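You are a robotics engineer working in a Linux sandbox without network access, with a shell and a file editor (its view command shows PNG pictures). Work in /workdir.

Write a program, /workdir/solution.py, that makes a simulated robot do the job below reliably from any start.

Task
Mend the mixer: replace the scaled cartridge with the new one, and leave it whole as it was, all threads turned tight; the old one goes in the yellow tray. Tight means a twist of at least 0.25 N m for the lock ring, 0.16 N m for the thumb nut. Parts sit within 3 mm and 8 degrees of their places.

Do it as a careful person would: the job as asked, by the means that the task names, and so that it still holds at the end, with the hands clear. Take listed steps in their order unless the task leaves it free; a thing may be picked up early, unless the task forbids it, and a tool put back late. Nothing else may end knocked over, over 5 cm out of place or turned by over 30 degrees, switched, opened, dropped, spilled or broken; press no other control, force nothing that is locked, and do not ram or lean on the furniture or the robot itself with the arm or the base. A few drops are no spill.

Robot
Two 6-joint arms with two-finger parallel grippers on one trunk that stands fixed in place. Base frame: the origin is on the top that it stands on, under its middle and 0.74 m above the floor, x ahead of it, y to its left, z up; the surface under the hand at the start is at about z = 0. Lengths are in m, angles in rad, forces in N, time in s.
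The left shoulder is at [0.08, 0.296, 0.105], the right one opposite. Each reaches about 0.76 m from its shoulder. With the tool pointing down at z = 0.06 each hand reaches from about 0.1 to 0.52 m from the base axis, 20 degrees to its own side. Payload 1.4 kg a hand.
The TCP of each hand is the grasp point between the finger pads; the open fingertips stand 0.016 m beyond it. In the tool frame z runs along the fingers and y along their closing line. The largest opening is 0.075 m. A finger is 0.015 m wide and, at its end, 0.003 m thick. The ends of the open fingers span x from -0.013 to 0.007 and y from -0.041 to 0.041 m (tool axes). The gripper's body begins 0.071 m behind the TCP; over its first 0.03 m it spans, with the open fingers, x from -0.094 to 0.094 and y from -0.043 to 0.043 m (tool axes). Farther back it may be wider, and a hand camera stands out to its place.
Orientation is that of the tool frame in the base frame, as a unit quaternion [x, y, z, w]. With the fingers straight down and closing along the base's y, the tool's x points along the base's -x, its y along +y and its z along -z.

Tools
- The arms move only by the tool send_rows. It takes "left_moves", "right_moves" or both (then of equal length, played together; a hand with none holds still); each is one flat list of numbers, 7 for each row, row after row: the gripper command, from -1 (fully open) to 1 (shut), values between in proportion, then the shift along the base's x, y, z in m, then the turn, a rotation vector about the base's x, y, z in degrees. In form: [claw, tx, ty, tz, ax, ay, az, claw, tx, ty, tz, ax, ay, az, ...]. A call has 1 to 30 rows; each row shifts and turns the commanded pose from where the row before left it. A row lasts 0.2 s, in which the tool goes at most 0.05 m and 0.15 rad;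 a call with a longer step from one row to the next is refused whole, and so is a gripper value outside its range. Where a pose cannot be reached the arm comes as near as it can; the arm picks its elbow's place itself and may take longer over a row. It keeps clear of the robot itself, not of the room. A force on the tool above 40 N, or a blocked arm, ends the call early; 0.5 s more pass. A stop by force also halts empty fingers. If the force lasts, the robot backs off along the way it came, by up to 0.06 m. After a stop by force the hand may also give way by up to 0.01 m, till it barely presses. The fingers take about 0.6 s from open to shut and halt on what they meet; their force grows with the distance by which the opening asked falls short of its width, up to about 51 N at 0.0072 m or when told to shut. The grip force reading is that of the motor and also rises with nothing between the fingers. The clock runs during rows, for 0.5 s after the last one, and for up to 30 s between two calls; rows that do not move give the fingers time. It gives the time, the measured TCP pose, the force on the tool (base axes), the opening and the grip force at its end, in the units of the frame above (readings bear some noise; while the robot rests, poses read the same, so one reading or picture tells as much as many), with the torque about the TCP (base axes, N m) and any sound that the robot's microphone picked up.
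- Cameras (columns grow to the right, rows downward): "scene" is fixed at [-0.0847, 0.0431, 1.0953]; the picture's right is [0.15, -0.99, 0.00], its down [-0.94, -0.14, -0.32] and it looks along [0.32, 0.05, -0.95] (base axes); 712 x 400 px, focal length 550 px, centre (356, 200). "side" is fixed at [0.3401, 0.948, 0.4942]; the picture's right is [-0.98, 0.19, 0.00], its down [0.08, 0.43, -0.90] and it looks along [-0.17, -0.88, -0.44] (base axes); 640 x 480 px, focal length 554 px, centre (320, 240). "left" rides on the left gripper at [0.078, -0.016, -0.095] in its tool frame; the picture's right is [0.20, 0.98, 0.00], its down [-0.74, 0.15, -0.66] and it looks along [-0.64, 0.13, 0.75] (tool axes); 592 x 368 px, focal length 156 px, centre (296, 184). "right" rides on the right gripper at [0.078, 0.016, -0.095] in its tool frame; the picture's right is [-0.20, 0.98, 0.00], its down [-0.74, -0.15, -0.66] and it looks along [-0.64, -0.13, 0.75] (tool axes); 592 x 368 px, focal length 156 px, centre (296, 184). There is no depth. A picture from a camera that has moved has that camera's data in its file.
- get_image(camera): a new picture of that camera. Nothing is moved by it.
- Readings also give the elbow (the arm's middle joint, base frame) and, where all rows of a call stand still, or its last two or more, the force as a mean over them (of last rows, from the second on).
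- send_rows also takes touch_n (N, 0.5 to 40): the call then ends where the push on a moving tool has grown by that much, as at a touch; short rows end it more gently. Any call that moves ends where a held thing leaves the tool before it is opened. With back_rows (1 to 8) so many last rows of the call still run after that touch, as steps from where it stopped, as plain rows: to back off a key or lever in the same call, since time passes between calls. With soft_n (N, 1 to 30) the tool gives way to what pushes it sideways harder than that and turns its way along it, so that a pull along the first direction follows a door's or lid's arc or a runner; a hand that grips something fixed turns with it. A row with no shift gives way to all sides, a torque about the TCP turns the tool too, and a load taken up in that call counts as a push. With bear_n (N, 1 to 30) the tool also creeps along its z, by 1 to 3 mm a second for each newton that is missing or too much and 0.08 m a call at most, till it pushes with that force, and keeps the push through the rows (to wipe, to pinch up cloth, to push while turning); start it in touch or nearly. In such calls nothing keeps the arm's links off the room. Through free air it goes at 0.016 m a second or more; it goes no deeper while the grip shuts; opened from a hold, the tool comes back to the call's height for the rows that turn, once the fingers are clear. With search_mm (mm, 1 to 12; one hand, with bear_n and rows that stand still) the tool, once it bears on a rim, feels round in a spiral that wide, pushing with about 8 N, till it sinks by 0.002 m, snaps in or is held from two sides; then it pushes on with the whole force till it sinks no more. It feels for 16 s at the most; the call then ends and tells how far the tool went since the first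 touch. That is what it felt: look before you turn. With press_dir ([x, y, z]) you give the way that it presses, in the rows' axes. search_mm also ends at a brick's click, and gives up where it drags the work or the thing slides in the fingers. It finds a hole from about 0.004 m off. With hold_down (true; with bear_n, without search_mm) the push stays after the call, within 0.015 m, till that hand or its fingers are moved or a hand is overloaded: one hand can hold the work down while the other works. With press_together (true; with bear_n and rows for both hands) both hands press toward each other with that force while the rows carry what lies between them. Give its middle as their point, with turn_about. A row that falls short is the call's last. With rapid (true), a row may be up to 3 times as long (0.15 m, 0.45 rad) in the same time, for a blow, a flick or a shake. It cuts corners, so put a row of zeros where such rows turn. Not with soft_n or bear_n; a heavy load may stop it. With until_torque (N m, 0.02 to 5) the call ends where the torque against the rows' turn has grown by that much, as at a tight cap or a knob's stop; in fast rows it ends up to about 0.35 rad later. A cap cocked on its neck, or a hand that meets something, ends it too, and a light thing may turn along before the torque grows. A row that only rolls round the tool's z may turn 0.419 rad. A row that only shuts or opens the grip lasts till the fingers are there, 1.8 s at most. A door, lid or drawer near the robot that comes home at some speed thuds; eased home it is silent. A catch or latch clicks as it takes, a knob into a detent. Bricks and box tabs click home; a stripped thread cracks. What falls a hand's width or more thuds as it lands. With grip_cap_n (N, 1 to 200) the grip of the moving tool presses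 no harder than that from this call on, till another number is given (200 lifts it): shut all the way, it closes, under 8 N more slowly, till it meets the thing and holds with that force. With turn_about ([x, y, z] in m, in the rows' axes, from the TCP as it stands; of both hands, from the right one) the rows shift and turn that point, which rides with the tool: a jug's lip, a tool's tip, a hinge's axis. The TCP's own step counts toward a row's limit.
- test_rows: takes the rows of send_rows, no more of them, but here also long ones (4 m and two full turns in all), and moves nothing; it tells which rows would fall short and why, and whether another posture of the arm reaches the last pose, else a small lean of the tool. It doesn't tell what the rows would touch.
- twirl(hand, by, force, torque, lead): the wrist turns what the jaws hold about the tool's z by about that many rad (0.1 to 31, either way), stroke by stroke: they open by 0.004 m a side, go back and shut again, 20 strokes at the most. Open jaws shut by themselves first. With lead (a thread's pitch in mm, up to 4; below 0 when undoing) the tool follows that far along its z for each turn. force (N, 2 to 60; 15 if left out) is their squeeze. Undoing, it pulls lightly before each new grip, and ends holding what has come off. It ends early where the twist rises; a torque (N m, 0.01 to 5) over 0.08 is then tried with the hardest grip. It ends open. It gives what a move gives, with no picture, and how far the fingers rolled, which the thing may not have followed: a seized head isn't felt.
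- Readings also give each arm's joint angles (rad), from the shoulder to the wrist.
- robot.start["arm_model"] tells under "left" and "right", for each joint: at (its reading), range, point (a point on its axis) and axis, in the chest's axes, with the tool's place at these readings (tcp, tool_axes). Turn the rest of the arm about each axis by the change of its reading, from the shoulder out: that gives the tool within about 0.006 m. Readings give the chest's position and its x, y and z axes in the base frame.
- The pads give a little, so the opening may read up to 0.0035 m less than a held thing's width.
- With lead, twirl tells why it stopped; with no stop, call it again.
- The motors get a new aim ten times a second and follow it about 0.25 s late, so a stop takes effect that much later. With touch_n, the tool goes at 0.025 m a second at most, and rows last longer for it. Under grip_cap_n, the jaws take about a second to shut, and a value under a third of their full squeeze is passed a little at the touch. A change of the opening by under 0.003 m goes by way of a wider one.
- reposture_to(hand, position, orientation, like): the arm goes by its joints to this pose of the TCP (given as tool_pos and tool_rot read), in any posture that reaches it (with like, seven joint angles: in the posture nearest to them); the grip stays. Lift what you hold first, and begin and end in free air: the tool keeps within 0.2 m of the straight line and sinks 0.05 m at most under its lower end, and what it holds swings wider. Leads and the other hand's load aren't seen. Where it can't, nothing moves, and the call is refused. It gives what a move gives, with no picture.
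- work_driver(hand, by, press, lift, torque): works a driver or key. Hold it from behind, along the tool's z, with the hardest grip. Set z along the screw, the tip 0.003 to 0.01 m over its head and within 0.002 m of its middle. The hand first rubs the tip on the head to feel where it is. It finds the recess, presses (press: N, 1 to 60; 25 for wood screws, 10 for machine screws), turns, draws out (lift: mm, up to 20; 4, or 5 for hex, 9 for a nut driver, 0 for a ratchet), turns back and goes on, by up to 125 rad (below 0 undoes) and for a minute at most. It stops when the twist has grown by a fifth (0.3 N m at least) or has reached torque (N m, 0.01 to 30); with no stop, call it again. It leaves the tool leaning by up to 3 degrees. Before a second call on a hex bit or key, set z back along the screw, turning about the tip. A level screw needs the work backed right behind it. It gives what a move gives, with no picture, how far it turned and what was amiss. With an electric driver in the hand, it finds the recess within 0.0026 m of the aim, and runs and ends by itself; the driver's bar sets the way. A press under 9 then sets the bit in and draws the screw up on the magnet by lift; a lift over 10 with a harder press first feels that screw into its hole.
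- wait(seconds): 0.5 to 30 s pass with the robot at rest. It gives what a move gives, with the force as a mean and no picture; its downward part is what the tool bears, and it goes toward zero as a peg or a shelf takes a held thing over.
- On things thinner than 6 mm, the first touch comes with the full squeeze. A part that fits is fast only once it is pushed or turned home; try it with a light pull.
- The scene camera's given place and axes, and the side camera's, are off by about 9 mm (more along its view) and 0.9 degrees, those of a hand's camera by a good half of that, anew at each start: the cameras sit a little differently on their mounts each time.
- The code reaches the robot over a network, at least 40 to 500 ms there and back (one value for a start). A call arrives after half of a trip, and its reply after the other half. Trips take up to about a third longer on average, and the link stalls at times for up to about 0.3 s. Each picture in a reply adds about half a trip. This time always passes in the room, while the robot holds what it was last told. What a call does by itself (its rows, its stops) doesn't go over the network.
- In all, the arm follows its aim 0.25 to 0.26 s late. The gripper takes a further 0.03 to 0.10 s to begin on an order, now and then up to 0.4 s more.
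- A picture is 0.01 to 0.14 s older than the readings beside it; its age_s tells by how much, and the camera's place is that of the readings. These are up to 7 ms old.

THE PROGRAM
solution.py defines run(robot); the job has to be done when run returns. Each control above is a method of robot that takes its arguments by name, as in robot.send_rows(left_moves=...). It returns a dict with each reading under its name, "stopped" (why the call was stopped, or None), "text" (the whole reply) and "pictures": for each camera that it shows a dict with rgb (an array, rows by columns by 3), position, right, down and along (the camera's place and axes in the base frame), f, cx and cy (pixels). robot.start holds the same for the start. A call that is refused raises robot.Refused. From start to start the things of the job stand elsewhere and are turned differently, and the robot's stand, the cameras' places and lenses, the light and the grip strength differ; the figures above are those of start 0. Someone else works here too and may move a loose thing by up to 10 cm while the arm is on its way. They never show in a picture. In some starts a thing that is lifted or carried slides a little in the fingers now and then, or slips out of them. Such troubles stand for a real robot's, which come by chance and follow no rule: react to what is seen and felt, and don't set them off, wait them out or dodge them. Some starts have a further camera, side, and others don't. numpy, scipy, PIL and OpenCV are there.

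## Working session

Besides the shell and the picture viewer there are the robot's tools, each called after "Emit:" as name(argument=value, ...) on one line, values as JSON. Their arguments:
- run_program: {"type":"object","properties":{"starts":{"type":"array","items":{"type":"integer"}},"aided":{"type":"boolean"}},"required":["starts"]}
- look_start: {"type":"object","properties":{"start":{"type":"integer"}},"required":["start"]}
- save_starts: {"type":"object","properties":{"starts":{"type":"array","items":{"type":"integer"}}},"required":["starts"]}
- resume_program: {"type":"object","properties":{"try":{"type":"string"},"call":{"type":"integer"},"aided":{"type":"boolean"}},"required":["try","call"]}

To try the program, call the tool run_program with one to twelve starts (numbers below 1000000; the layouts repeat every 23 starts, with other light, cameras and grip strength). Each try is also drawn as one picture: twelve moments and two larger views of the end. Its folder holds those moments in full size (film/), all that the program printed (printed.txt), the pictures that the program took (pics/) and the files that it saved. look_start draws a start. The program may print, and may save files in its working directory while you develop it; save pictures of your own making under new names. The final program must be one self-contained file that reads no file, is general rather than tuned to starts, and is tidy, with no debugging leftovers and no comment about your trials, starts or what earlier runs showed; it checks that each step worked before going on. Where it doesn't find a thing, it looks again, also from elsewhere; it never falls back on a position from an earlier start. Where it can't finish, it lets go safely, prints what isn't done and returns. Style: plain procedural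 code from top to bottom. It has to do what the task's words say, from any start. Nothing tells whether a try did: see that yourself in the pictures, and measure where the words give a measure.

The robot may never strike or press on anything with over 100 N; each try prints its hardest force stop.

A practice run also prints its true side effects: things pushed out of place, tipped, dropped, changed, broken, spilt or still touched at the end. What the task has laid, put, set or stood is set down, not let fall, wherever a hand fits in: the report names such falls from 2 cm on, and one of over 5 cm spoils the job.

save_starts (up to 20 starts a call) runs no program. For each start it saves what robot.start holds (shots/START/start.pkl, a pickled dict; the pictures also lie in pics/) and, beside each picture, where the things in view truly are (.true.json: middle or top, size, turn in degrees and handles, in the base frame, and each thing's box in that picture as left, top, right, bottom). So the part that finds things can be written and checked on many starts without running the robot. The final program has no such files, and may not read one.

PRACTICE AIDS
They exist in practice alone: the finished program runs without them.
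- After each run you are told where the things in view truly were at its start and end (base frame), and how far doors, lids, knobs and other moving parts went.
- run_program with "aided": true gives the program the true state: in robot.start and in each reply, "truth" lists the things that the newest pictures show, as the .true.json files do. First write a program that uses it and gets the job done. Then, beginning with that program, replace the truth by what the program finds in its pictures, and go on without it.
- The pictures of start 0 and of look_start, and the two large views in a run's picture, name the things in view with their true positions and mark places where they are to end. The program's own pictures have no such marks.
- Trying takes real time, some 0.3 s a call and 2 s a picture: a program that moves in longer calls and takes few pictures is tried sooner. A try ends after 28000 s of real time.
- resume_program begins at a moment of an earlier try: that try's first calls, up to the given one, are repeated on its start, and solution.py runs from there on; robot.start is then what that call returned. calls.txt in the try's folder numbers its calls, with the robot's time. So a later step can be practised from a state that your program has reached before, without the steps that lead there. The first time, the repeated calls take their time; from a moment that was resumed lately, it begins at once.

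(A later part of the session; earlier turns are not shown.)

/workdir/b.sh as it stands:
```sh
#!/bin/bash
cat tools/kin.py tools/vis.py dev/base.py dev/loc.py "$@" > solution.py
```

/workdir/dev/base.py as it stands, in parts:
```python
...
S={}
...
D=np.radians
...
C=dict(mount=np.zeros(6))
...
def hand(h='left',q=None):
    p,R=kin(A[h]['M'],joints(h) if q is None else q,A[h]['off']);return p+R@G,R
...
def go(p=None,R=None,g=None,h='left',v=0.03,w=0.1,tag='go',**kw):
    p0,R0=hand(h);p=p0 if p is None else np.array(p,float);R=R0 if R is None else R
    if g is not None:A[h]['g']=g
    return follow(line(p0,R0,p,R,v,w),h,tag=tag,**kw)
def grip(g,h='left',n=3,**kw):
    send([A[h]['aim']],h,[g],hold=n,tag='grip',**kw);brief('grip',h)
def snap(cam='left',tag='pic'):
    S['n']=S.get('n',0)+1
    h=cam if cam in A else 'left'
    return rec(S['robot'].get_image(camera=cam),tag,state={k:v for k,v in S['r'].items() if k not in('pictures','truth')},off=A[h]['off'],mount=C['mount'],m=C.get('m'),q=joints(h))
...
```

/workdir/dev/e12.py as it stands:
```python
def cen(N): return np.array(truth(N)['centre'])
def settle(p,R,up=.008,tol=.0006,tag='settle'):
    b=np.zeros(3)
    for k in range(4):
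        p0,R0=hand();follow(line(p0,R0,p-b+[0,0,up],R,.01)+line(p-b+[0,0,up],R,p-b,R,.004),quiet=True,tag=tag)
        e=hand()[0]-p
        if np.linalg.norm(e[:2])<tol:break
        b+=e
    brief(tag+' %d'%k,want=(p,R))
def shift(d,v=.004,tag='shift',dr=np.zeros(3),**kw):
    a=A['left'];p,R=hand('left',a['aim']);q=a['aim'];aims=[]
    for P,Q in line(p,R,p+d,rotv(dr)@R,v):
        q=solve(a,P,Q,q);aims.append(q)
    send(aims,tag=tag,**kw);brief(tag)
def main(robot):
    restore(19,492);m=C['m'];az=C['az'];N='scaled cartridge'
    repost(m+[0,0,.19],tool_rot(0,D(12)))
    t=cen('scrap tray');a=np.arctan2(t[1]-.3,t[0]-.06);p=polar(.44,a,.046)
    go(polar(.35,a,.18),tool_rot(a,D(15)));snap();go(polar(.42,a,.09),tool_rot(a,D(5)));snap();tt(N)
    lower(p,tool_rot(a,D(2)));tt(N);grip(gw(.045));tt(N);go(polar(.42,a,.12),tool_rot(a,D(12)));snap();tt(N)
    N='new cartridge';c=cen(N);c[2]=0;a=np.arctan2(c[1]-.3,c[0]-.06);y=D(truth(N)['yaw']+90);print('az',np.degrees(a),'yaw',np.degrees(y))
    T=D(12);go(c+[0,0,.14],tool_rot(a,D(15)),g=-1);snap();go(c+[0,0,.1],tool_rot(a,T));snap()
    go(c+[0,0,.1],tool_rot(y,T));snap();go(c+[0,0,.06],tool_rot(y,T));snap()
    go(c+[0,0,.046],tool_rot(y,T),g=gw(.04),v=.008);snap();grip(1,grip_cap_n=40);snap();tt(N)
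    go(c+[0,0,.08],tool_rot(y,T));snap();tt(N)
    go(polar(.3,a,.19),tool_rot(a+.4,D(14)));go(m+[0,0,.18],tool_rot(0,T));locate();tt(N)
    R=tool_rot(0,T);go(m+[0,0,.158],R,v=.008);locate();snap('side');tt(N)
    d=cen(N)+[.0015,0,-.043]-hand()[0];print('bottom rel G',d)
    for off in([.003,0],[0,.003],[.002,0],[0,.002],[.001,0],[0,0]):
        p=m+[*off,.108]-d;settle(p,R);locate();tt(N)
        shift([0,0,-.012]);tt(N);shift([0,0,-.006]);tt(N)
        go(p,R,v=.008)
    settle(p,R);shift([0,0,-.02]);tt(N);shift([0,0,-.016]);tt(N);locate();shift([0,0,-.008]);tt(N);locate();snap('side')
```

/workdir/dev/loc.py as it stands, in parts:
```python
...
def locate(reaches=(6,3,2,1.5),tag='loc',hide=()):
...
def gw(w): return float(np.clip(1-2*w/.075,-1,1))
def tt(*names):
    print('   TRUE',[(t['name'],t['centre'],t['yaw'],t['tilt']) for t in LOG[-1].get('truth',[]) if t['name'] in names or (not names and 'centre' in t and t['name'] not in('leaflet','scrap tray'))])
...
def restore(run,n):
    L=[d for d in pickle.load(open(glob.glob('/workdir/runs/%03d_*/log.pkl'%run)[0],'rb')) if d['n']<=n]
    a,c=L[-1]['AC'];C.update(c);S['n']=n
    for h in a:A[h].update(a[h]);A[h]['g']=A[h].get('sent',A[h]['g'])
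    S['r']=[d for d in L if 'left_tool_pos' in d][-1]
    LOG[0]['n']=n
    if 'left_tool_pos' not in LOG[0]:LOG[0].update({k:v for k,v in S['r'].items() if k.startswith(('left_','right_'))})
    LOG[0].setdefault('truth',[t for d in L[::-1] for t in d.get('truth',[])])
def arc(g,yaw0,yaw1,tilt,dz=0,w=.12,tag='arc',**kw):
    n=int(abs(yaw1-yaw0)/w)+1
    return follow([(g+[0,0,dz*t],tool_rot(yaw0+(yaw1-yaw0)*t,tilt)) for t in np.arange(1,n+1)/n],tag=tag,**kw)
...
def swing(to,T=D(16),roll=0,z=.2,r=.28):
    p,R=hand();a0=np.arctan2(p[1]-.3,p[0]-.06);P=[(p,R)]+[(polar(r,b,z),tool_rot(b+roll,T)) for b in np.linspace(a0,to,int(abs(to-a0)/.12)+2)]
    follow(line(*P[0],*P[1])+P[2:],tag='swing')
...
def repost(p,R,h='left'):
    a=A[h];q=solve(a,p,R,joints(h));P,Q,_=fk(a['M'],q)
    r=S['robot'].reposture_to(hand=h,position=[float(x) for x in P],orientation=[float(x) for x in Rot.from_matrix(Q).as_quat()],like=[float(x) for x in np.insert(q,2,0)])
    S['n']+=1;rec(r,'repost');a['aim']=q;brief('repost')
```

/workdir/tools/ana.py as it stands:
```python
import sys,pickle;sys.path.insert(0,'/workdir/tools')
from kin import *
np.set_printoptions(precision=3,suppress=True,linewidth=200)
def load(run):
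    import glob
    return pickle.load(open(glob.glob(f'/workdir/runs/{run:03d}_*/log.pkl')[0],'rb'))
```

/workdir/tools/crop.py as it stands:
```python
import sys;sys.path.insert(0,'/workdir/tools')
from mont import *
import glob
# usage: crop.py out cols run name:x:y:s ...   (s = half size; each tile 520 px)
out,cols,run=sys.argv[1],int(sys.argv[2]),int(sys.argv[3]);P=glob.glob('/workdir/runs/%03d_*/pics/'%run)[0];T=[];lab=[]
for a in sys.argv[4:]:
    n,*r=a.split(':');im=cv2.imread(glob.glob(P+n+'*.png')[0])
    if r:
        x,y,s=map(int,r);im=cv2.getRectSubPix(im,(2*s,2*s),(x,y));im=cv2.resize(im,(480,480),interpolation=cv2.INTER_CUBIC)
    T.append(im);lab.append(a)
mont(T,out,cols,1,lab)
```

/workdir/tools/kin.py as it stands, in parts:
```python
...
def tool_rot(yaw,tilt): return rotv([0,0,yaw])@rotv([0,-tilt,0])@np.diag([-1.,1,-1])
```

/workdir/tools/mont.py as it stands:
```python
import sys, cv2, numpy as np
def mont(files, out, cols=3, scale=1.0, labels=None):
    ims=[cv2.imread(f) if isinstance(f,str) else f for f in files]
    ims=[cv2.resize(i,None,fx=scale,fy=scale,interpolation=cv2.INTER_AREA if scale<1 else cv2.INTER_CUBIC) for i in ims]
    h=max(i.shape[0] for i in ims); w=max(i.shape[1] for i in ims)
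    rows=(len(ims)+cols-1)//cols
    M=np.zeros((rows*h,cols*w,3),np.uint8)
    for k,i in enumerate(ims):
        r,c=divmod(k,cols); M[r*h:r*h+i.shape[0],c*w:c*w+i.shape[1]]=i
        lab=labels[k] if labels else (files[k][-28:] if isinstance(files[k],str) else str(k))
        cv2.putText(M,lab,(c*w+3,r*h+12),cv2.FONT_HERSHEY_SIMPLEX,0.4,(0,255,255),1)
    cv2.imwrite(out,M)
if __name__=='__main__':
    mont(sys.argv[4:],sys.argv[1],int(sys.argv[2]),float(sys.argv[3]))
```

```bash
cd /workdir; cat runs/020_start20/printed.txt | cut -c1-170 | sed 's/locate \(#[0-9]*\).*G \[/locate \1 G [/' | head -90; ls runs/020_start20/pics | grep png | tr '\n' ' '
```

```text
repost #493 G [ -0.1   0.2 188.5] err [-0.1  0.2 -1.5] [0.2 0.4 0. ] F [ 4.5 -1.5  2.7] Tz -0.03 w 0.0186 28.8  
go #494 G [ -62.6 -121.6  177.7] err [-2.4  0.9 -2.3] [0.4 0.3 0.1] F [-4.2  5.9 -6.1] Tz 0.05 w 0.0186 29.1  
go #496 G [ -17.1 -178.6   89.1] err [-0.8 -1.7 -0.9] [ 0.4 -0.2 -0.1] F [-6.4  7.9 -4.8] Tz -0.02 w 0.0186 29.0  
   TRUE [('scaled cartridge', [0.322, -0.027, 0.087], -139.0, 5)]
go #498 G [  -6.9 -189.2   69.3] err [-3.1  3.3 15.3] [-0.2 -0.4  0.2] F [-8.5  9.4  0.2] Tz 0.06 w 0.0186 29.0  
low 44.0 #499 G [  -7.6 -189.9   68.5] err [-3.   1.4 33.9] [-1.2 -1.3  0.1] F [ 4.8 -6.1 15. ] Tz 0.01 w 0.0186 28.7  
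relax #500 G [  -7.3 -189.1   69.9] err [0.5 0.4 6. ] [-0.5 -0.3 -0. ] F [ 5.4 -6.8  7.3] Tz -0.03 w 0.0186 29.5  
   TRUE [('scaled cartridge', [0.33, -0.038, 0.068], -139.0, 2)]
grip #501 G [  -7.9 -188.3   66.6] err [-0.   1.2  2.7] [-0.2 -0.1 -0. ] F [ 3.  -3.7  3. ] Tz 0.0 w 0.0443 0.1  
   TRUE [('scaled cartridge', [0.377, -0.076, 0.027], -128.0, 85)]
go #502 G [ -16.7 -175.   121.8] err [-0.4  1.9  1.8] [-0.  -0.1 -0.3] F [ 4.3 -6.   3.6] Tz 0.05 w 0.0443 0.1  
   TRUE [('scaled cartridge', [0.377, -0.076, 0.027], -128.0, 85)]
az -70.05513314729197 yaw 24.000000000000004
go #504 G [-149.2 -209.7  134.9] err [-0.2  1.3 -5.1] [ 0.6  0.4 -0.2] F [ 3.4 -7.4  3.9] Tz -0.08 w 0.0746 0.1  
go #506 G [-149.6 -209.8   99.7] err [-0.6  1.2 -0.3] [ 0.2  0.2 -0.2] F [ 1.1 -0.7  2.8] Tz -0.04 w 0.0746 0.0  
go #508 G [-149.8 -210.   101.4] err [-0.8  1.   1.4] [-0.1 -0.1 -0.4] F [-3.   7.4 -3.4] Tz -0.02 w 0.0746 0.0  
go #510 G [-151.4 -211.4   60.8] err [-2.4 -0.4  0.8] [ 0.  -0.1 -0.2] F [ 0.2 -0.4  2.3] Tz -0.05 w 0.0746 0.2  
go #512 G [-148.8 -209.5   46.4] err [0.2 1.5 0.4] [-0.1 -0.  -0.2] F [-0.6 -1.1  2.8] Tz 0.05 w 0.0399 0.0  
grip #514 G [-148.6 -210.    46. ] err [ 0.9 -1.8  8.6] [-1.1 -0.8 -0.1] F [-1.   0.1  3.6] Tz 0.08 w 0.0187 37.7  
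   TRUE [('new cartridge', [0.19, -0.059, 0.043], -68.0, 0)]
go #516 G [-150.2 -209.1   78.9] err [-1.2  1.9 -1.1] [ 0.5  0.3 -0.3] F [-0.3  2.4 -3.7] Tz -0.04 w 0.0187 38.2  
   TRUE [('new cartridge', [0.19, -0.059, 0.075], -68.0, 1)]
go #518 G [-177.9 -132.   187.9] err [-0.3  0.  -2.1] [0.3 0.3 0.2] F [-0.1  0.9 -4.7] Tz 0.06 w 0.0187 37.7  
go #519 G [  1.1   3.3 177.6] err [ 1.1  3.3 -2.4] [ 0.4 -0.1 -0.2] F [-6.1  3.  -6.2] Tz -0.08 w 0.0187 38.0  
locate #520 G [  0.4   2.  177.5] d [-0.7 -1.3 -0. ]
   TRUE [('new cartridge', [0.339, 0.152, 0.175], -92.0, 1)]
go #521 G [ -0.5  -0.6 155.3] err [-0.5 -0.6 -2.7] [ 0.5  0.6 -0.4] F [ 6.3 -2.8  3.5] Tz -0.08 w 0.0187 37.9  
locate #522 G [  0.8   1.2 154.9] d [ 1.3  1.8 -0.4]
   TRUE [('new cartridge', [0.339, 0.151, 0.153], -92.0, 1)]
bottom rel G [-0.0003 -0.0002 -0.0449]
settle 3 #527 G [  2.8  -0.3 154.5] err [-0.5 -0.5  1.6] [ 0.2  0.2 -0.3] F [ 4.7 -1.4  3.1] Tz -0.05 w 0.0187 38.1  
locate #528 G [  2.6  -0.6 154.9] d [-0.2 -0.3  0.4]
   TRUE [('new cartridge', [0.341, 0.149, 0.153], -91.0, 1)]
shift #529 G [  1.7  -0.2 140.6] err [-1.4  0.9 -1.9] [ 0.5  1.5 -0.2] F [ 5.3 -1.9  3.2] Tz -0.08 w 0.0187 37.7  
   TRUE [('new cartridge', [0.34, 0.15, 0.139], -91.0, 1)]
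shift #530 G [  1.6  -0.2 133.3] err [-1.6  0.8 -3.2] [ 0.5  1.6 -0.3] F [ 6.1 -2.6  3.2] Tz -0.03 w 0.0187 38.0  
   TRUE [('new cartridge', [0.34, 0.15, 0.131], -91.0, 2)]
go #531 G [  2.3   1.8 147.6] err [-1.   1.6 -5.2] [0.5 0.6 0.1] F [-0.9 -0.1 -4.4] Tz 0.03 w 0.0187 38.1  
settle 3 #535 G [ -1.4   2.6 151.9] err [-1.7 -0.6 -1. ] [ 0.3  0.6 -0.1] F [ 6.  -2.   3.8] Tz -0.07 w 0.0186 37.6  
locate #536 G [ -1.2   2.9 151.6] d [ 0.2  0.3 -0.3]
   TRUE [('new cartridge', [0.337, 0.153, 0.147], -90.0, 1)]
shift #537 G [ -2.2   3.2 151.3] err [-1.   4.   9.9] [ 0.3 -0.7 -0. ] F [ 4.5 -1.6  9.7] Tz 0.0 w 0.0186 37.6  
   TRUE [('new cartridge', [0.336, 0.153, 0.147], -90.0, 1)]
shift #538 G [ -1.2   2.8 150.5] err [ 0.   3.6 15.1] [-0.1 -1.8  0.1] F [ 4.1 -0.5 12.6] Tz -0.07 w 0.0188 37.7  
   TRUE [('new cartridge', [0.337, 0.153, 0.147], -90.0, 0)]
go #539 G [  1.1   4.5 151. ] err [ 0.8  1.3 -1.9] [-0.1 -0.6  0.2] F [-5.8  1.9 -3.8] Tz 0.04 w 0.0188 38.1  
settle 1 #541 G [  2.    0.7 155.4] err [-0.3  0.5  2.6] [-0.1 -0.2 -0. ] F [2.7 0.1 2.2] Tz -0.04 w 0.0188 38.4  
locate #542 G [  1.9   1.  156. ] d [-0.1  0.3  0.5]
   TRUE [('new cartridge', [0.34, 0.151, 0.151], -91.0, 2)]
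shift #543 G [  1.8   0.3 141.2] err [ 0.6  4.  -0.5] [0.9 0.4 0. ] F [ 4.  -1.2  3.1] Tz -0.01 w 0.0188 38.2  
   TRUE [('new cartridge', [0.34, 0.15, 0.136], -91.0, 2)]
shift #544 G [  1.6   0.4 134.7] err [ 0.4  4.1 -1. ] [0.9 0.5 0. ] F [ 4.7 -1.5  2.7] Tz -0.02 w 0.0188 37.9  
   TRUE [('new cartridge', [0.34, 0.15, 0.13], -91.0, 3)]
go #545 G [  1.5   1.9 149.8] err [-0.8  1.7 -3. ] [0.1 0.1 0.3] F [-5.8  2.8 -5.1] Tz -0.04 w 0.0188 37.9  
settle 3 #549 G [  0.4   1.2 152.5] err [ 0.1 -1.  -0.4] [ 0.   0.1 -0.1] F [ 3.9 -1.7  3.5] Tz 0.03 w 0.0188 37.8  
locate #550 G [  0.2   0.7 152.3] d [-0.2 -0.6 -0.2]
   TRUE [('new cartridge', [0.338, 0.15, 0.148], -91.0, 2)]
shift #551 G [  1.3  -0.1 139.9] err [ 2.   2.3 -1.5] [ 0.8  0.4 -0.1] F [ 5.2 -2.3  3. ] Tz -0.02 w 0.0188 37.6  
   TRUE [('new cartridge', [0.339, 0.15, 0.135], -91.0, 2)]
shift #552 G [  1.5  -0.1 131. ] err [ 2.3  2.3 -4.5] [ 0.9  0.5 -0.1] F [ 6.2 -2.9  3. ] Tz -0.06 w 0.0188 37.6  
   TRUE [('new cartridge', [0.339, 0.15, 0.126], -91.0, 3)]
go #553 G [  1.7   2.1 149.1] err [ 1.4 -0.1 -3.7] [ 0.  -0.1  0. ] F [-0.6 -0.6 -4.7] Tz 0.0 w 0.0188 38.2  
settle 1 #555 G [  1.    0.4 152.5] err [-0.3  0.2 -0.4] [ 0.2  0.2 -0.2] F [ 3.9 -1.9  3. ] Tz -0.08 w 0.0188 37.4  
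locate #556 G [  0.9  -0.  152.5] d [-0.1 -0.4  0. ]
   TRUE [('new cartridge', [0.339, 0.15, 0.148], -91.0, 3)]
shift #557 G [  1.9  -0.1 138.6] err [-0.   1.  -2.9] [ 0.1  1.1 -0.2] F [ 5.1 -2.8  3.3] Tz 0.02 w 0.0188 38.1  
   TRUE [('new cartridge', [0.34, 0.15, 0.134], -90.0, 3)]
shift #558 G [  1.8  -0.  132. ] err [-0.2  1.1 -3.5] [ 0.2  1.3 -0.2] F [ 5.7 -2.9  2.9] Tz -0.02 w 0.0188 37.7  
   TRUE [('new cartridge', [0.34, 0.15, 0.127], -90.0, 3)]
go #559 G [  1.7   0.3 149.2] err [ 0.4  0.1 -3.7] [ 0.1  0.1 -0.1] F [-0.9  1.6 -4.5] Tz -0.06 w 0.0188 38.1  
settle 3 #563 G [  1.3   0.2 153.9] err [ 1.  -0.1  1. ] [ 0.1  0.1 -0.1] F [ 4.8 -1.9  3.7] Tz -0.06 w 0.0188 37.6  
locate #564 G [  1.4   0.3 153.7] d [ 0.   0.1 -0.2]
   TRUE [('new cartridge', [0.339, 0.15, 0.149], -90.0, 2)]
shift #565 G [  1.8  -0.2 139.9] err [ 0.8  0.9 -4.1] [ 0.2  1.1 -0.1] F [ 6.  -2.3  3.2] Tz 0.01 w 0.0188 38.0  
   TRUE [('new cartridge', [0.34, 0.15, 0.136], -90.0, 3)]
shift #566 G [  1.8  -0.  133.3] err [ 0.8  1.  -4.7] [ 0.2  1.1 -0.1] F [ 6.4 -3.   3.2] Tz -0.06 w 0.0188 37.8  
   TRUE [('new cartridge', [0.34, 0.15, 0.129], -90.0, 3)]
go #567 G [  1.1  -0.2 147.7] err [ 0.8 -0.4 -5.2] [ 0.   0.2 -0.1] F [-0.3  0.8 -4.9] Tz -0.04 w 0.0188 38.3  
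settle 3 #571 G [  0.6  -0.6 152.3] err [ 0.3 -0.8 -0.6] [-0.2 -0.2 -0.1] F [ 4.3 -0.9  3.3] Tz -0.02 w 0.0188 37.7  
shift #572 G [  1.   -1.1 131.1] err [ 1.5  4.1 -2.5] [ 0.9  0.4 -0. ] F [ 5.6 -1.8  2.9] Tz -0.03 w 0.0188 38.0  
   TRUE [('new cartridge', [0.339, 0.15, 0.127], -90.0, 2)]
shift #573 G [  0.7  -0.9 117.8] err [1.1 4.3 0.2] [0.7 0.2 0.1] F [ 5.5 -2.5  5.5] Tz 0.06 w 0.0188 38.0  
   TRUE [('new cartridge', [0.339, 0.15, 0.114], -90.0, 2)]
locate #574 G [  1.   -0.2 118.1] d [0.4 0.7 0.3]
shift #575 G [  0.6  -0.3 117.8] err [0.7 4.2 7.9] [ 0.3 -0.7 -0.1] F [ 4.2 -1.4  8.8] Tz -0.03 w 0.0188 37.8  
   TRUE [('new cartridge', [0.339, 0.15, 0.113], -90.0, 1)]
locate #576 G [  0.5  -0.  117.9] d [-0.1  0.3  0. ]
557_left.png 560_left.png 562_left.png 568_left.png 570_left.png 572_left.png 574_left.png 576_left.png 578_left.png 580_left.png 582_left.png 585_left.png 587_left.png 588_side.png 594_left.png 602_left.png 608_left.png 616_left.png 623_left.png 631_left.png 641_left.png 643_left.png 644_side.png 
```

```bash
cd /workdir
python3 - <<'E'
s=open('dev/e12.py').read()
open('dev/loc.py','a').write(s[:s.index('def main')])
E
cat > dev/e13.py <<'E'
def main(robot):
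    restore(20,576);m=C['m'];az=C['az'];T=D(12)
    grip(gw(.05));go(m+[0,0,.19],tool_rot(0,D(14)),v=.015);repost(m+[0,0,.195],tool_rot(az,D(14)));grip(-1);locate();tt('new cartridge')
    go(m+[0,0,.14],tool_rot(az,T));locate();go(m+[0,0,.19],tool_rot(az,D(14)))
    N='lock ring';c=cen(N);c[2]=0;a=np.arctan2(c[1]-.3,c[0]-.06);swing(a);R=tool_rot(a,T)
    go(c+[0,0,.05],R);snap();c=cen(N);c[2]=0;go(c+[0,0,.02],R);snap();go(c+[0,0,.007],R,v=.005);snap();grip(1,grip_cap_n=30);snap();tt(N)
    go(c+[0,0,.05],R);snap();tt(N);swing(az+.2);R=tool_rot(az,T);go(m+[0,0,.185],R);locate();tt(N)
    d=cen(N)+[0,0,-.008]-hand()[0];print('bottom rel G',d)
    go(m+[0,0,.14]-d,R,v=.008);locate();tt(N);go(m+[0,0,.128]-d,R,v=.008);locate();tt(N)
    for off in([.004,0],[0,.003],[-.002,0],[0,0]):
        p=m+[*off,.128]-d;settle(p,R,up=.012);locate();tt(N)
        shift([0,0,-.02]);tt(N);shift([0,0,-.014]);tt(N);locate()
        if off!=[0,0]:go(p,R,v=.008)
    g=hand()[0];g[:2]=(m-d)[:2];H=D(70)
    arc(g-[0,0,.003],az,az-H,T,tag='turn');tt(N)
    for k in range(12):
        z=hand()[0][2];go(g+[0,0,.008],tool_rot(az-H,T),tag='pull');tt(N)
        go(g,tool_rot(az-H,T),tag='relax',quiet=True);grip(gw(.066));g=m+[.001,0,.102];arc(g,az-H,az+H,T,tag='back');tt(N)
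        grip(1,grip_cap_n=15)
        for j in range(4):
            arc(g,az+H-j*H/2,az+H-(j+1)*H/2,T,tag='turn');tt(N)
            if abs(S['r']['left_ft_torque'][2])>.25:break
        else:continue
        break
    locate()
E
./b.sh dev/e13.py
cat > tools/p.sh <<'E'
#!/bin/bash
# compact print of a run's log
cat /workdir/runs/$(printf %03d $1)_*/printed.txt | sed 's/locate \(#[0-9]*\).*G \[/locate \1 G [/' | tr -s ' ' | sed -z 's/ *\n TRUE \[(/ T(/g' | sed "s/T('[a-z ]*', /T(/" | cut -c1-${2:-200}
E
chmod +x tools/p.sh
```

```text
(no output)
```

Emit:
resume_program(try="runs/020_start20", call=576, aided=true)

```text
start 20: the program ran to its end; ended at 1286 s after 133 calls; force stops 0; side effects: mt nut is still touched; picture: runs/021_start20/film.png
truly, at the start (base frame, m): new cartridge middle [0.191, -0.061, 0.043], turned -66.0 degrees; mixer handle middle [0.308, 0.15, 0.136], turned -90.0 degrees; cover dome middle [0.34, 0.15, 0.109], turned -90.0 degrees; thumb nut middle [0.34, 0.15, 0.154], turned -90.0 degrees; yellow tray top [0.356, -0.067, 0.004], turned -129.0 degrees; leaflet middle [0.569, 0.373, 0.133], turned -86.0 degrees; scrap tray middle [0.356, -0.067, 0.013], turned -129.0 degrees
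truly, at the end (base frame, m): new cartridge middle [0.338, 0.15, 0.113], turned -90.0 degrees; limit collar middle [0.02, 0.511, 0.005], turned 39.0 degrees; mixer handle middle [0.106, 0.579, 0.007], turned -10.0 degrees; lock ring middle [0.34, 0.15, 0.101], turned -132.0 degrees; cover dome middle [0.197, 0.562, 0.017], turned -3.0 degrees; thumb nut middle [0.029, 0.557, 0.008], turned 38.0 degrees; scaled cartridge middle [0.377, -0.076, 0.027], turned -128.0 degrees; yellow tray top [0.359, -0.069, 0.004], turned -129.0 degrees; scrap tray middle [0.359, -0.069, 0.013], turned -129.0 degrees; leaflet middle [0.569, 0.373, 0.133], turned -86.0 degrees
[-6.2  2.8  0.3] Tz 0.12 w 0.0473 10.8  
   TRUE [('lock ring', [0.34, 0.15, 0.102], 90.0, 0)]
turn #692 G [  1.   -0.8 103.5] err [-0.  -0.8  1.5] [-0.9  0.7  0.1] F [-6.5  2.7  0.2] Tz 0.1 w 0.0472 10.5  
   TRUE [('lock ring', [0.34, 0.15, 0.102], 55.0, 0)]
pull #693 G [  0.6   0.3 105.8] err [-0.4  0.3 -4.2] [-0.6  0.7 -0.2] F [-5.6  2.7 -6.1] Tz 0.01 w 0.0475 9.3  
   TRUE [('lock ring', [0.34, 0.15, 0.102], 56.0, 0)]
grip #695 G [  2.4   2.6 105.1] err [2.7 2.1 3.2] [-0.1  0.6 -0.3] F [ 5.2 -1.3  2.5] Tz -0.05 w 0.0661 0.1  
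back #696 G [  1.3   2.5 104.2] err [0.3 2.5 2.2] [ 0.3  0.5 -0.8] F [-6.1  2.2 -3.7] Tz -0.02 w 0.0661 0.0  
   TRUE [('lock ring', [0.34, 0.15, 0.102], 56.0, 0)]
grip #697 G [  3.1   2.5 104.9] err [-0.6  0.1  2.9] [-0.3  0.1 -0.8] F [-6.3  2.3 -1.9] Tz -0.03 w 0.0475 12.3  
turn #698 G [  2.6   0.2 104.7] err [1.6 0.2 2.7] [-0.2  0.4  0.1] F [ 5.9 -3.4  3.8] Tz 0.11 w 0.0475 11.8  
   TRUE [('lock ring', [0.34, 0.15, 0.102], 22.0, 0)]
turn #699 G [  2.7  -0.9 104.3] err [ 1.7 -0.9  2.3] [-0.4  0.4  0. ] F [ 5.8 -3.7  3.3] Tz 0.11 w 0.0475 12.5  
   TRUE [('lock ring', [0.34, 0.15, 0.102], -13.0, 0)]
turn #700 G [  2.1  -1.4 104.4] err [ 1.1 -1.4  2.4] [-0.8  0.3 -0.1] F [-4.   1.2 -0.2] Tz 0.09 w 0.0475 12.2  
   TRUE [('lock ring', [0.34, 0.15, 0.102], -48.0, 0)]
turn #701 G [  1.   -1.6 104.2] err [-0.  -1.6  2.2] [-1.2  0.5  0.1] F [-5.6  2.   0.1] Tz 0.12 w 0.0475 12.6  
   TRUE [('lock ring', [0.34, 0.15, 0.102], -83.0, 0)]
pull #702 G [  0.4  -0.6 105.8] err [-0.6 -0.6 -4.2] [-0.9  0.8 -0. ] F [-6.7  2.8 -8.2] Tz 0.05 w 0.0475 12.5  
   TRUE [('lock ring', [0.34, 0.15, 0.102], -83.0, 0)]
grip #704 G [  3.5   2.2 104.1] err [3.8 1.8 2.2] [-0.1  0.5 -0. ] F [ 5.7 -1.8  2.7] Tz -0.05 w 0.0654 0.0  
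back #705 G [  2.2   3.1 105. ] err [1.2 3.1 3. ] [ 0.2  0.4 -0.8] F [-6.8  2.5 -3.8] Tz -0.03 w 0.0654 0.0  
   TRUE [('lock ring', [0.34, 0.15, 0.102], -83.0, 0)]
grip #706 G [  3.5   2.9 104.6] err [-0.2  0.5  2.6] [-0.4  0.1 -1. ] F [-6.1  1.9 -1.8] Tz 0.02 w 0.0474 12.0  
turn #707 G [  3.2   0.3 104.7] err [2.2 0.3 2.7] [-0.3  0.4  0.2] F [ 6.2 -3.1  3.4] Tz 0.16 w 0.0474 12.7  
   TRUE [('lock ring', [0.34, 0.15, 0.101], -117.0, 0)]
turn #708 G [  5.6  -2.1 104.7] err [ 4.6 -2.1  2.7] [-1.3 -0.1  1.6] F [ 5.8 -3.3  2.5] Tz 0.3 w 0.0477 14.2  
   TRUE [('lock ring', [0.34, 0.15, 0.101], -132.0, 0)]
locate #709 [   1   21    6  -38    1 -114   -3  -24   -4   -3    1] [0 0 0 0 0 0] 97 G [  5.7  -2.4 104.8] d [ 0.1 -0.4  0. ]
```

```bash
cd /workdir; tools/p.sh 21 | grep -v '^back\|^grip.*w 0.06' | head -90; ls runs/021_start20/pics | grep png | tr '\n' ' '
```

```text
grip #577 G [ 0.1 0.1 114.1] err [0.3 4.3 4.1] [ 0.2 -0.7 0. ] F [1.4 0. 3.7] Tz 0.0 w 0.0495 0.0 
go #578 G [ -0.7 2.7 187.2] err [-0.7 2.7 -2.8] [-0. 0. 0.] F [-5.1 3.8 -5.4] Tz -0.06 w 0.0495 0.0 
repost #579 G [ -0.5 4.3 193.4] err [-0.5 4.3 -1.6] [ 0.4 -0.1 5.2] F [-4.8 3.5 -5.2] Tz 0.01 w 0.0495 0.0 
grip #580 G [ -0.4 4.3 193.6] err [-0.4 4.3 -1.4] [ 0.5 -0.1 1.1] F [-2.6 2.5 -3.2] Tz 0.04 w 0.0744 0.0 
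locate #581 G [ -0.6 4. 193.5] d [-0.2 -0.4 -0.1] T([0.338, 0.15, 0.113], -90.0, 0)]
go #582 G [ -0.6 0.3 136.6] err [-0.6 0.3 -3.4] [0.3 0.5 0.1] F [ 2.2 -0.2 2.2] Tz 0.08 w 0.0744 0.1 
locate #583 G [ -0.3 0.5 136.5] d [ 0.4 0.2 -0. ]
go #584 G [ -0. 0.3 191.1] err [-0. 0.3 1.1] [-0.2 -0.1 -0.1] F [-4.6 3. -4.9] Tz 0.08 w 0.0744 0.1 
swing #585 G [-147.2 396.1 198.4] err [-1.3 0.4 -1.6] [-0.1 0.5 0.4] F [3.2 3.5 3.8] Tz 0.01 w 0.0744 0.0 
go #586 G [-186.1 324.2 50.7] err [-1.1 0.2 0.7] [0.2 0.2 0.1] F [1.7 3.2 2.4] Tz -0.01 w 0.0744 0.0 
go #588 G [-186.9 322.7 19.5] err [-1.9 -1.3 -0.5] [-0.4 0.5 0. ] F [-1.6 0.9 2.5] Tz -0.04 w 0.0744 0.1 
go #590 G [-187.2 322.2 6.1] err [-2.2 -1.8 -0.9] [-0.2 0.5 0.1] F [-0. 1.1 2.8] Tz -0.01 w 0.0744 0.0 
grip #592 G [-187. 321.2 5.4] err [-0.6 1. 4.5] [0.6 0.2 0.3] F [-0.5 0. 2.8] Tz 0.02 w 0.047 30.1 T([0.157, 0.473, 0.008], -33.0, 0)]
go #594 G [-185.4 323.8 49.5] err [-0.4 -0.2 -0.5] [0.1 0.1 0. ] F [-1.2 0.2 -3.8] Tz -0.04 w 0.047 30.1 T([0.158, 0.475, 0.052], -33.0, 1)]
swing #596 G [-14. 67.6 198.3] err [-2.2 -1.9 -1.7] [-0.1 0.5 -0.5] F [ 1.5 -0.2 1.3] Tz -0.06 w 0.047 30.2 
go #597 G [ -0.4 0.6 182.9] err [-0.4 0.6 -2.1] [0. 0.7 0.2] F [-5.5 3.3 -6.6] Tz 0.08 w 0.047 30.0 
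locate #598 G [ -0.8 0.2 182.9] d [-0.4 -0.4 0. ] T([0.344, 0.147, 0.186], -123.0, 0)]
bottom rel G [ 0.0048 -0.0032 -0.0049]
go #599 G [ -6.1 3.4 141.7] err [-1.3 0.2 -3.2] [0.3 0.9 0.1] F [ 6. -2.6 2.9] Tz 0.05 w 0.047 30.7 
locate #600 G [ -6.2 2.9 141.5] d [-0.1 -0.5 -0.3] T([0.338, 0.15, 0.145], -123.0, 0)]
go #601 G [ -5.9 3.2 129.5] err [-1.1 -0.1 -3.4] [0.5 0.8 0. ] F [ 6.4 -2.4 2.8] Tz 0.02 w 0.047 30.2 
locate #602 G [ -6. 3.1 129.4] d [-0.1 -0. -0.1] T([0.339, 0.15, 0.133], -123.0, 1)]
settle 3 #606 G [ -0.1 3.8 132.3] err [ 0.6 0.6 -0.6] [ 0.3 0.4 -0.1] F [ 4.5 -3.4 2.9] Tz 0.05 w 0.047 30.4 
locate #607 G [ -0.4 3. 132.5] d [-0.3 -0.8 0.2] T([0.344, 0.15, 0.136], -123.0, 1)]
shift #608 G [ -1.3 3.9 110.1] err [-1.2 0.4 -3.5] [ 1.2 1.1 -0. ] F [ 5.6 -3.7 2.3] Tz 0.05 w 0.047 29.6 T([0.343, 0.15, 0.113], -123.0, 1)]
shift #609 G [ -1.1 3.6 108.2] err [-1. 0.1 8.6] [ 0.4 -0.3 -0.1] F [ 3.8 -2.6 7.3] Tz 0.03 w 0.047 30.2 T([0.343, 0.15, 0.112], -123.0, 0)]
locate #610 G [ -1.3 3.6 108.7] d [-0.2 -0. 0.6]
go #611 G [ -2.4 3.7 130. ] err [-1.6 0.5 -2.9] [ 0.2 0.4 -0. ] F [-6.5 2.5 -5.2] Tz -0.03 w 0.047 29.8 
settle 3 #615 G [ -4.7 5. 134.6] err [ 0.1 -1.2 1.7] [ 0.1 0.3 -0. ] F [ 4.4 -1.1 2.5] Tz 0.0 w 0.047 29.3 
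locate #616 G [ -3.7 6.5 134.2] d [ 1. 1.4 -0.4] T([0.341, 0.153, 0.137], -122.0, 1)]
shift #617 G [ -4. 6.7 112.5] err [ 0.7 3.6 -0.6] [ 0.9 0.8 -0.1] F [ 5.7 -1.6 2.3] Tz 0.01 w 0.047 30.1 T([0.34, 0.153, 0.116], -122.0, 2)]
shift #618 G [ -4.3 6.5 108.4] err [0.5 3.4 9.2] [0.4 0. 0. ] F [ 4.8 -0.7 7.6] Tz -0.05 w 0.047 29.9 T([0.34, 0.153, 0.112], -122.0, 0)]
locate #619 G [ -4.6 6.4 108.7] d [-0.3 -0.1 0.3]
go #620 G [ -5.9 7.5 131.3] err [-1.1 1.2 -1.7] [0.2 0.2 0.1] F [-5.8 2.9 -5.1] Tz 0.02 w 0.047 29.5 
settle 3 #624 G [ -6.3 2.6 131.7] err [ 0.5 -0.6 -1.3] [0.4 0.5 0.2] F [ 5.1 -1.6 2.7] Tz -0.05 w 0.047 29.2 
locate #625 G [ -6.4 2.2 131.2] d [-0.1 -0.4 -0.5] T([0.338, 0.149, 0.135], -122.0, 1)]
shift #626 G [ -7.5 2.5 110.3] err [-0. 2. -1.7] [0.4 1.5 0.1] F [ 6.5 -1.6 2.2] Tz -0.05 w 0.0468 29.7 T([0.337, 0.15, 0.113], -122.0, 1)]
shift #627 G [ -7.9 2.5 108. ] err [-0.3 2. 10. ] [-0.2 0.3 0. ] F [ 4. -1.6 7.8] Tz -0.04 w 0.0468 29.8 T([0.337, 0.15, 0.112], -122.0, 1)]
locate #628 G [ -7.6 2.6 108.5] d [0.3 0.1 0.5]
go #629 G [ -8.1 5.1 131.1] err [-1.3 1.9 -1.8] [ 0.2 0.5 -0. ] F [-6.4 2. -5.2] Tz 0.05 w 0.0468 29.4 
settle 3 #633 G [ -4.9 3.1 134.7] err [-0.1 -0.2 1.8] [ 0.3 0.2 -0.1] F [ 4.4 -1.9 2.7] Tz -0.06 w 0.0468 29.5 
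locate #634 G [ -5.5 2.5 134.4] d [-0.6 -0.6 -0.3] T([0.339, 0.149, 0.138], -122.0, 0)]
shift #635 G [ -4.9 2.1 115.1] err [-0.3 0.9 1.6] [ 0.2 0.9 -0.2] F [ 4.4 -2. 2.6] Tz -0.07 w 0.0468 29.3 T([0.34, 0.149, 0.118], -122.0, 0)]
shift #636 G [ -4.9 2.8 102.7] err [-0.3 1.6 3.2] [ 0.2 0.5 -0.1] F [ 5.1 -1.9 4.4] Tz -0.05 w 0.0468 29.1 T([0.34, 0.15, 0.106], -122.0, 0)]
locate #637 G [ -4.6 3.2 102.8] d [0.3 0.4 0.1]
turn #638 G [ 1.3 5.7 102.6] err [6.1 2.5 2.8] [-0.2 -1.1 0.9] F [-3.6 3.9 -2.1] Tz 0.14 w 0.0467 29.1 T([0.34, 0.15, 0.106], 170.0, 0)]
pull #639 G [ 0.2 6.2 102.8] err [ 5. 3. -8.] [ 0.5 -0.6 0.1] F [-5.8 4.8 -8.6] Tz 0.08 w 0.0467 28.9 T([0.34, 0.15, 0.106], 169.0, 0)]
grip #643 G [ 1.5 1.2 102.8] err [-2.2 -1.2 0.8] [-0.7 -0. -0.7] F [-5.9 2.2 -1.6] Tz -0.06 w 0.0477 14.0 
turn #644 G [ 0.6 -0.3 103. ] err [-0.4 -0.3 1. ] [-0.2 0.2 0.2] F [ 6.1 -3.3 3.6] Tz 0.11 w 0.0476 13.4 T([0.34, 0.15, 0.105], 135.0, 0)]
turn #645 G [ 0.8 -0.1 102.8] err [-0.2 -0.1 0.8] [-0.2 0.1 0.3] F [ 4.9 -2.8 3. ] Tz 0.15 w 0.0476 13.5 T([0.34, 0.15, 0.105], 100.0, 0)]
turn #646 G [ 0.7 -0.1 102.5] err [-0.3 -0.1 0.5] [-0.4 0. 0.7] F [-5.5 3.5 -0.1] Tz 0.06 w 0.0476 12.8 T([0.34, 0.15, 0.105], 65.0, 0)]
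turn #647 G [ 1. -0.2 101.9] err [ 0. -0.2 -0.1] [-0.4 0.1 0.6] F [-6.1 2.9 0.2] Tz 0.11 w 0.0476 13.9 T([0.34, 0.15, 0.105], 30.0, 0)]
pull #648 G [ 0.3 0.5 102.8] err [-0.7 0.5 -7.2] [0.2 0.8 0.2] F [-7.1 3.5 -4.2] Tz 0.07 w 0.0476 12.9 T([0.34, 0.15, 0.105], 30.0, 0)]
grip #652 G [ 1.4 1.2 103.3] err [-2.3 -1.2 1.3] [-0.4 0.1 -0.7] F [-5.3 1.9 -2. ] Tz 0.0 w 0.0476 11.5 
turn #653 G [ 0.5 -0.4 103.1] err [-0.5 -0.4 1.1] [-0.3 0.3 0.3] F [ 5.7 -2.9 3.2] Tz 0.11 w 0.0476 11.2 T([0.34, 0.15, 0.105], -4.0, 0)]
turn #654 G [ 0.7 -0. 102.8] err [-0.3 -0. 0.8] [-0.2 0.2 0.5] F [ 5.9 -3.1 3.6] Tz 0.1 w 0.0476 11.5 T([0.34, 0.15, 0.105], -39.0, 0)]
turn #655 G [ 0.7 -0. 102.7] err [-0.3 -0. 0.7] [-0.4 0.1 0.2] F [-6.3 3.1 -0. ] Tz 0.09 w 0.0476 11.8 T([0.34, 0.15, 0.105], -74.0, 0)]
turn #656 G [ 0.8 0. 102.4] err [-0.2 0. 0.4] [-0.7 -0. 0.3] F [-5.6 2.5 -0.4] Tz 0.09 w 0.0476 11.7 T([0.34, 0.15, 0.104], -109.0, 0)]
pull #657 G [ 0.4 0.8 102.9] err [-0.6 0.8 -7.1] [-0.1 0.6 -0.3] F [-6.8 3.1 -4.5] Tz 0.08 w 0.0476 11.5 T([0.34, 0.15, 0.104], -109.0, 0)]
grip #661 G [ 1.5 1.4 103. ] err [-2.2 -1. 1. ] [-0.6 -0. -0.9] F [-6. 1.8 -1.8] Tz 0.0 w 0.0474 13.3 
turn #662 G [ 0.8 0. 103.1] err [-0.2 0. 1.1] [-0.3 0.6 0.3] F [ 5.5 -3.1 2.3] Tz 0.08 w 0.0474 12.3 T([0.34, 0.15, 0.104], -144.0, 0)]
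turn #663 G [ 1.1 0. 102.8] err [0.1 0. 0.8] [-0.3 0.5 0.1] F [ 5. -2.3 2.2] Tz 0.08 w 0.0474 12.0 T([0.34, 0.15, 0.104], -179.0, 0)]
turn #664 G [ 1. -0.1 102.8] err [ 0. -0.1 0.8] [-0.5 0.2 0.3] F [-3.5 1.9 0.1] Tz 0.12 w 0.0474 12.7 T([0.34, 0.15, 0.104], 146.0, 0)]
turn #665 G [ 0.8 -0.1 102.4] err [-0.2 -0.1 0.4] [-0.7 0.4 0.3] F [-6. 3.1 0. ] Tz 0.11 w 0.0474 12.3 T([0.34, 0.15, 0.104], 111.0, 0)]
pull #666 G [ 0.4 0.7 102.8] err [-0.6 0.7 -7.2] [-0.2 0.8 0.2] F [-6.6 3.6 -3.9] Tz 0.12 w 0.0474 13.5 T([0.34, 0.15, 0.104], 111.0, 0)]
grip #670 G [ 1.7 1.2 104.3] err [-2. -1.2 2.3] [-0.4 0.1 -0.8] F [-5.1 1.8 -1.9] Tz -0.02 w 0.0474 10.4 
turn #671 G [ 1. -0.2 104.3] err [-0. -0.2 2.3] [-0.1 0.2 0.4] F [ 5.2 -2.5 3.3] Tz 0.12 w 0.0474 10.5 T([0.34, 0.15, 0.104], 77.0, 0)]
turn #672 G [ 1. -0.3 104.1] err [ 0. -0.3 2.1] [-0.2 0.2 0.3] F [ 4.9 -2.4 2.6] Tz 0.06 w 0.0474 10.8 T([0.34, 0.15, 0.104], 42.0, 0)]
turn #673 G [ 0.9 -0.4 104. ] err [-0.1 -0.4 2. ] [-0.7 0.1 0.3] F [-6. 2.6 0.2] Tz 0.12 w 0.0474 10.7 T([0.34, 0.15, 0.103], 7.0, 0)]
turn #674 G [ 0.9 -0.2 103.8] err [-0.1 -0.2 1.8] [-0.7 0.5 0.5] F [-6.2 2.9 -0. ] Tz 0.09 w 0.0474 9.8 T([0.34, 0.15, 0.103], -28.0, 0)]
pull #675 G [ 0.5 0.6 105.5] err [-0.5 0.6 -4.5] [-0.4 0.5 -0. ] F [-5.8 3. -7.2] Tz 0.12 w 0.0476 10.4 T([0.34, 0.15, 0.103], -28.0, 0)]
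grip #679 G [ 2.2 2.2 104. ] err [-1.5 -0.3 2. ] [-0.4 0.1 -0.8] F [-5.6 2. -1.7] Tz -0.03 w 0.0473 14.3 
turn #680 G [ 2.2 -0. 103.9] err [ 1.2 -0. 1.9] [-0.4 0.4 0.2] F [ 4.5 -2.5 2.4] Tz 0.13 w 0.0473 14.7 T([0.34, 0.15, 0.103], -62.0, 0)]
turn #681 G [ 2. -0.7 103.7] err [ 1. -0.7 1.7] [-0.4 0.5 0. ] F [ 5.1 -3. 2.5] Tz 0.09 w 0.0472 14.4 T([0.34, 0.15, 0.103], -97.0, 0)]
turn #682 G [ 1.8 -1.2 103.3] err [ 0.8 -1.2 1.3] [-0.6 0.2 0. ] F [-5.6 2.5 -0.1] Tz 0.12 w 0.0472 13.9 T([0.34, 0.15, 0.103], -132.0, 0)]
turn #683 G [ 1.1 -1.1 103.3] err [ 0.1 -1.1 1.3] [-1. 0.4 -0. ] F [-5.7 2.5 0. ] Tz 0.1 w 0.0472 14.1 T([0.34, 0.15, 0.103], -167.0, 0)]
pull #684 G [ 0.3 -0.3 103.9] err [-0.7 -0.3 -6.1] [-0.6 0.7 -0.2] F [-6. 3.2 -7.6] Tz 0.01 w 0.0472 14.6 T([0.34, 0.15, 0.103], -167.0, 0)]
grip #688 G [ 2.3 1.9 104.3] err [-1.4 -0.5 2.3] [-0.5 0.2 -0.9] F [-5.4 1.9 -1.9] Tz -0.01 w 0.0472 10.3 
turn #689 G [ 1.9 0.1 104. ] err [0.9 0.1 2. ] [-0.4 0.7 0.3] F [ 4.9 -2.5 3.1] Tz 0.11 w 0.0472 10.1 T([0.34, 0.15, 0.103], 159.0, 0)]
turn #690 G [ 1.7 -0.6 104.1] err [ 0.7 -0.6 2.1] [-0.3 0.4 0.4] F [ 3.4 -2.3 1. ] Tz 0.1 w 0.0472 9.5 T([0.34, 0.15, 0.102], 125.0, 0)]
turn #691 G [ 1.7 -0.5 103.7] err [ 0.7 -0.5 1.7] [-0.6 0.4 0. ] F [-6.2 2.8 0.3] Tz 0.12 w 0.0473 10.8 T([0.34, 0.15, 0.102], 90.0, 0)]
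turn #692 G [ 1. -0.8 103.5] err [-0. -0.8 1.5] [-0.9 0.7 0.1] F [-6.5 2.7 0.2] Tz 0.1 w 0.0472 10.5 T([0.34, 0.15, 0.102], 55.0, 0)]
pull #693 G [ 0.6 0.3 105.8] err [-0.4 0.3 -4.2] [-0.6 0.7 -0.2] F [-5.6 2.7 -6.1] Tz 0.01 w 0.0475 9.3 T([0.34, 0.15, 0.102], 56.0, 0)]
grip #697 G [ 3.1 2.5 104.9] err [-0.6 0.1 2.9] [-0.3 0.1 -0.8] F [-6.3 2.3 -1.9] Tz -0.03 w 0.0475 12.3 
turn #698 G [ 2.6 0.2 104.7] err [1.6 0.2 2.7] [-0.2 0.4 0.1] F [ 5.9 -3.4 3.8] Tz 0.11 w 0.0475 11.8 T([0.34, 0.15, 0.102], 22.0, 0)]
turn #699 G [ 2.7 -0.9 104.3] err [ 1.7 -0.9 2.3] [-0.4 0.4 0. ] F [ 5.8 -3.7 3.3] Tz 0.11 w 0.0475 12.5 T([0.34, 0.15, 0.102], -13.0, 0)]
turn #700 G [ 2.1 -1.4 104.4] err [ 1.1 -1.4 2.4] [-0.8 0.3 -0.1] F [-4. 1.2 -0.2] Tz 0.09 w 0.0475 12.2 T([0.34, 0.15, 0.102], -48.0, 0)]
turn #701 G [ 1. -1.6 104.2] err [-0. -1.6 2.2] [-1.2 0.5 0.1] F [-5.6 2. 0.1] Tz 0.12 w 0.0475 12.6 T([0.34, 0.15, 0.102], -83.0, 0)]
pull #702 G [ 0.4 -0.6 105.8] err [-0.6 -0.6 -4.2] [-0.9 0.8 -0. ] F [-6.7 2.8 -8.2] Tz 0.05 w 0.0475 12.5 T([0.34, 0.15, 0.102], -83.0, 0)]
grip #706 G [ 3.5 2.9 104.6] err [-0.2 0.5 2.6] [-0.4 0.1 -1. ] F [-6.1 1.9 -1.8] Tz 0.02 w 0.0474 12.0 
645_left.png 650_left.png 652_left.png 656_left.png 658_left.png 661_left.png 663_left.png 665_left.png 668_left.png 670_left.png 672_left.png 677_left.png 680_left.png 686_left.png 689_left.png 696_left.png 699_left.png 705_left.png 708_left.png 783_left.png 
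```

```bash
cd /workdir
python3 - <<'E'
import sys;sys.path.insert(0,'tools')
from ana import *
seen={}
for run in(14,17,21):
  for d in load(run):
    for t in d.get('truth',[]):
        k=(t['name'],t.get('tilt'))
        if k not in seen and t['name'] in('mixer handle','thumb nut','cover dome','lock ring','limit collar'):seen[k]=1;print(run,t)
E
ls runs/014_start20/pics runs/015_start20/pics| grep png | tr '\n' ' '
```

```text
14 {'name': 'mixer handle', 'centre': [0.308, 0.15, 0.134], 'size': [0.032, 0.096, 0.02], 'yaw': -90.0, 'tilt': 4, 'foot_top_z': [0.121, 0.148]}
14 {'name': 'cover dome', 'centre': [0.34, 0.15, 0.109], 'size': [0.053, 0.053, 0.033], 'yaw': -90.0, 'tilt': 0, 'foot_top_z': [0.092, 0.125]}
14 {'name': 'thumb nut', 'centre': [0.029, 0.557, 0.008], 'size': [0.025, 0.025, 0.016], 'yaw': 38.0, 'tilt': 0, 'foot_top_z': [0.0, 0.016]}
14 {'name': 'mixer handle', 'centre': [0.308, 0.151, 0.138], 'size': [0.032, 0.096, 0.02], 'yaw': -90.0, 'tilt': 5, 'foot_top_z': [0.125, 0.152]}
14 {'name': 'mixer handle', 'centre': [0.308, 0.151, 0.139], 'size': [0.032, 0.096, 0.02], 'yaw': -91.0, 'tilt': 6, 'foot_top_z': [0.125, 0.153]}
17 {'name': 'mixer handle', 'centre': [0.106, 0.579, 0.007], 'size': [0.032, 0.096, 0.02], 'yaw': -10.0, 'tilt': 11, 'foot_top_z': [-0.012, 0.026]}
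17 {'name': 'limit collar', 'centre': [0.34, 0.15, 0.116], 'size': [0.029, 0.029, 0.009], 'yaw': -90.0, 'tilt': 0, 'foot_top_z': [0.112, 0.121]}
17 {'name': 'lock ring', 'centre': [0.34, 0.15, 0.101], 'size': [0.047, 0.047, 0.016], 'yaw': -90.0, 'tilt': 0, 'foot_top_z': [0.093, 0.109]}
17 {'name': 'limit collar', 'centre': [0.34, 0.15, 0.117], 'size': [0.029, 0.029, 0.009], 'yaw': -89.0, 'tilt': 1, 'foot_top_z': [0.112, 0.121]}
17 {'name': 'limit collar', 'centre': [0.007, 0.567, 0.2], 'size': [0.029, 0.029, 0.009], 'yaw': 40.0, 'tilt': 8, 'foot_top_z': [0.193, 0.208]}
17 {'name': 'lock ring', 'centre': [0.337, 0.148, 0.115], 'size': [0.047, 0.047, 0.016], 'yaw': -57.0, 'tilt': 1, 'foot_top_z': [0.107, 0.124]}
21 {'name': 'lock ring', 'centre': [0.33, 0.214, 0.202], 'size': [0.047, 0.047, 0.016], 'yaw': -112.0, 'tilt': 4, 'foot_top_z': [0.192, 0.212]}
21 {'name': 'lock ring', 'centre': [0.342, 0.15, 0.133], 'size': [0.047, 0.047, 0.016], 'yaw': -123.0, 'tilt': 2, 'foot_top_z': [0.124, 0.142]}
192_left.png 194_left.png 195_left.png 197_left.png 214_left.png 215_side.png 219_left.png 220_left.png 222_left.png 231_left.png 232_side.png 237_left.png 239_left.png 248_left.png 249_side.png 256_left.png 258_left.png 260_left.png 263_left.png 265_left.png 267_left.png 269_left.png 271_left.png 273_left.png 275_left.png 278_left.png 280_left.png 285_left.png 286_side.png 289_left.png 295_left.png 297_left.png 299_left.png 302_left.png 304_left.png 306_left.png 309_left.png 310_side.png 313_left.png 315_left.png 317_left.png 
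```

```bash
cd /workdir && python3 tools/crop.py v/a.png 4 15 214_left:296:135:70 215_side:340:250:60 231_left:296:135:70 232_side:340:250:60 237_left:296:135:70 248_left:296:135:70 249_side:340:230:60 256_left:296:135:80 && python3 tools/crop.py v/b.png 4 17 388_left:305:228:40 392_left:215:40:90 394_left:190:125:55 384_left:200:165:45 && python3 -c "
import cv2,numpy as np
cv2.imwrite('v/a.png',np.vstack([cv2.imread('v/a.png'),cv2.imread('v/b.png')]))"
```

```text
Traceback (most recent call last):
  File "/workdir/tools/crop.py", line 7, in <module>
    n,*r=a.split(':');im=cv2.imread(glob.glob(P+n+'*.png')[0])
                                    ~~~~~~~~~~~~~~~~~~~~~~^^^
IndexError: list index out of range
```

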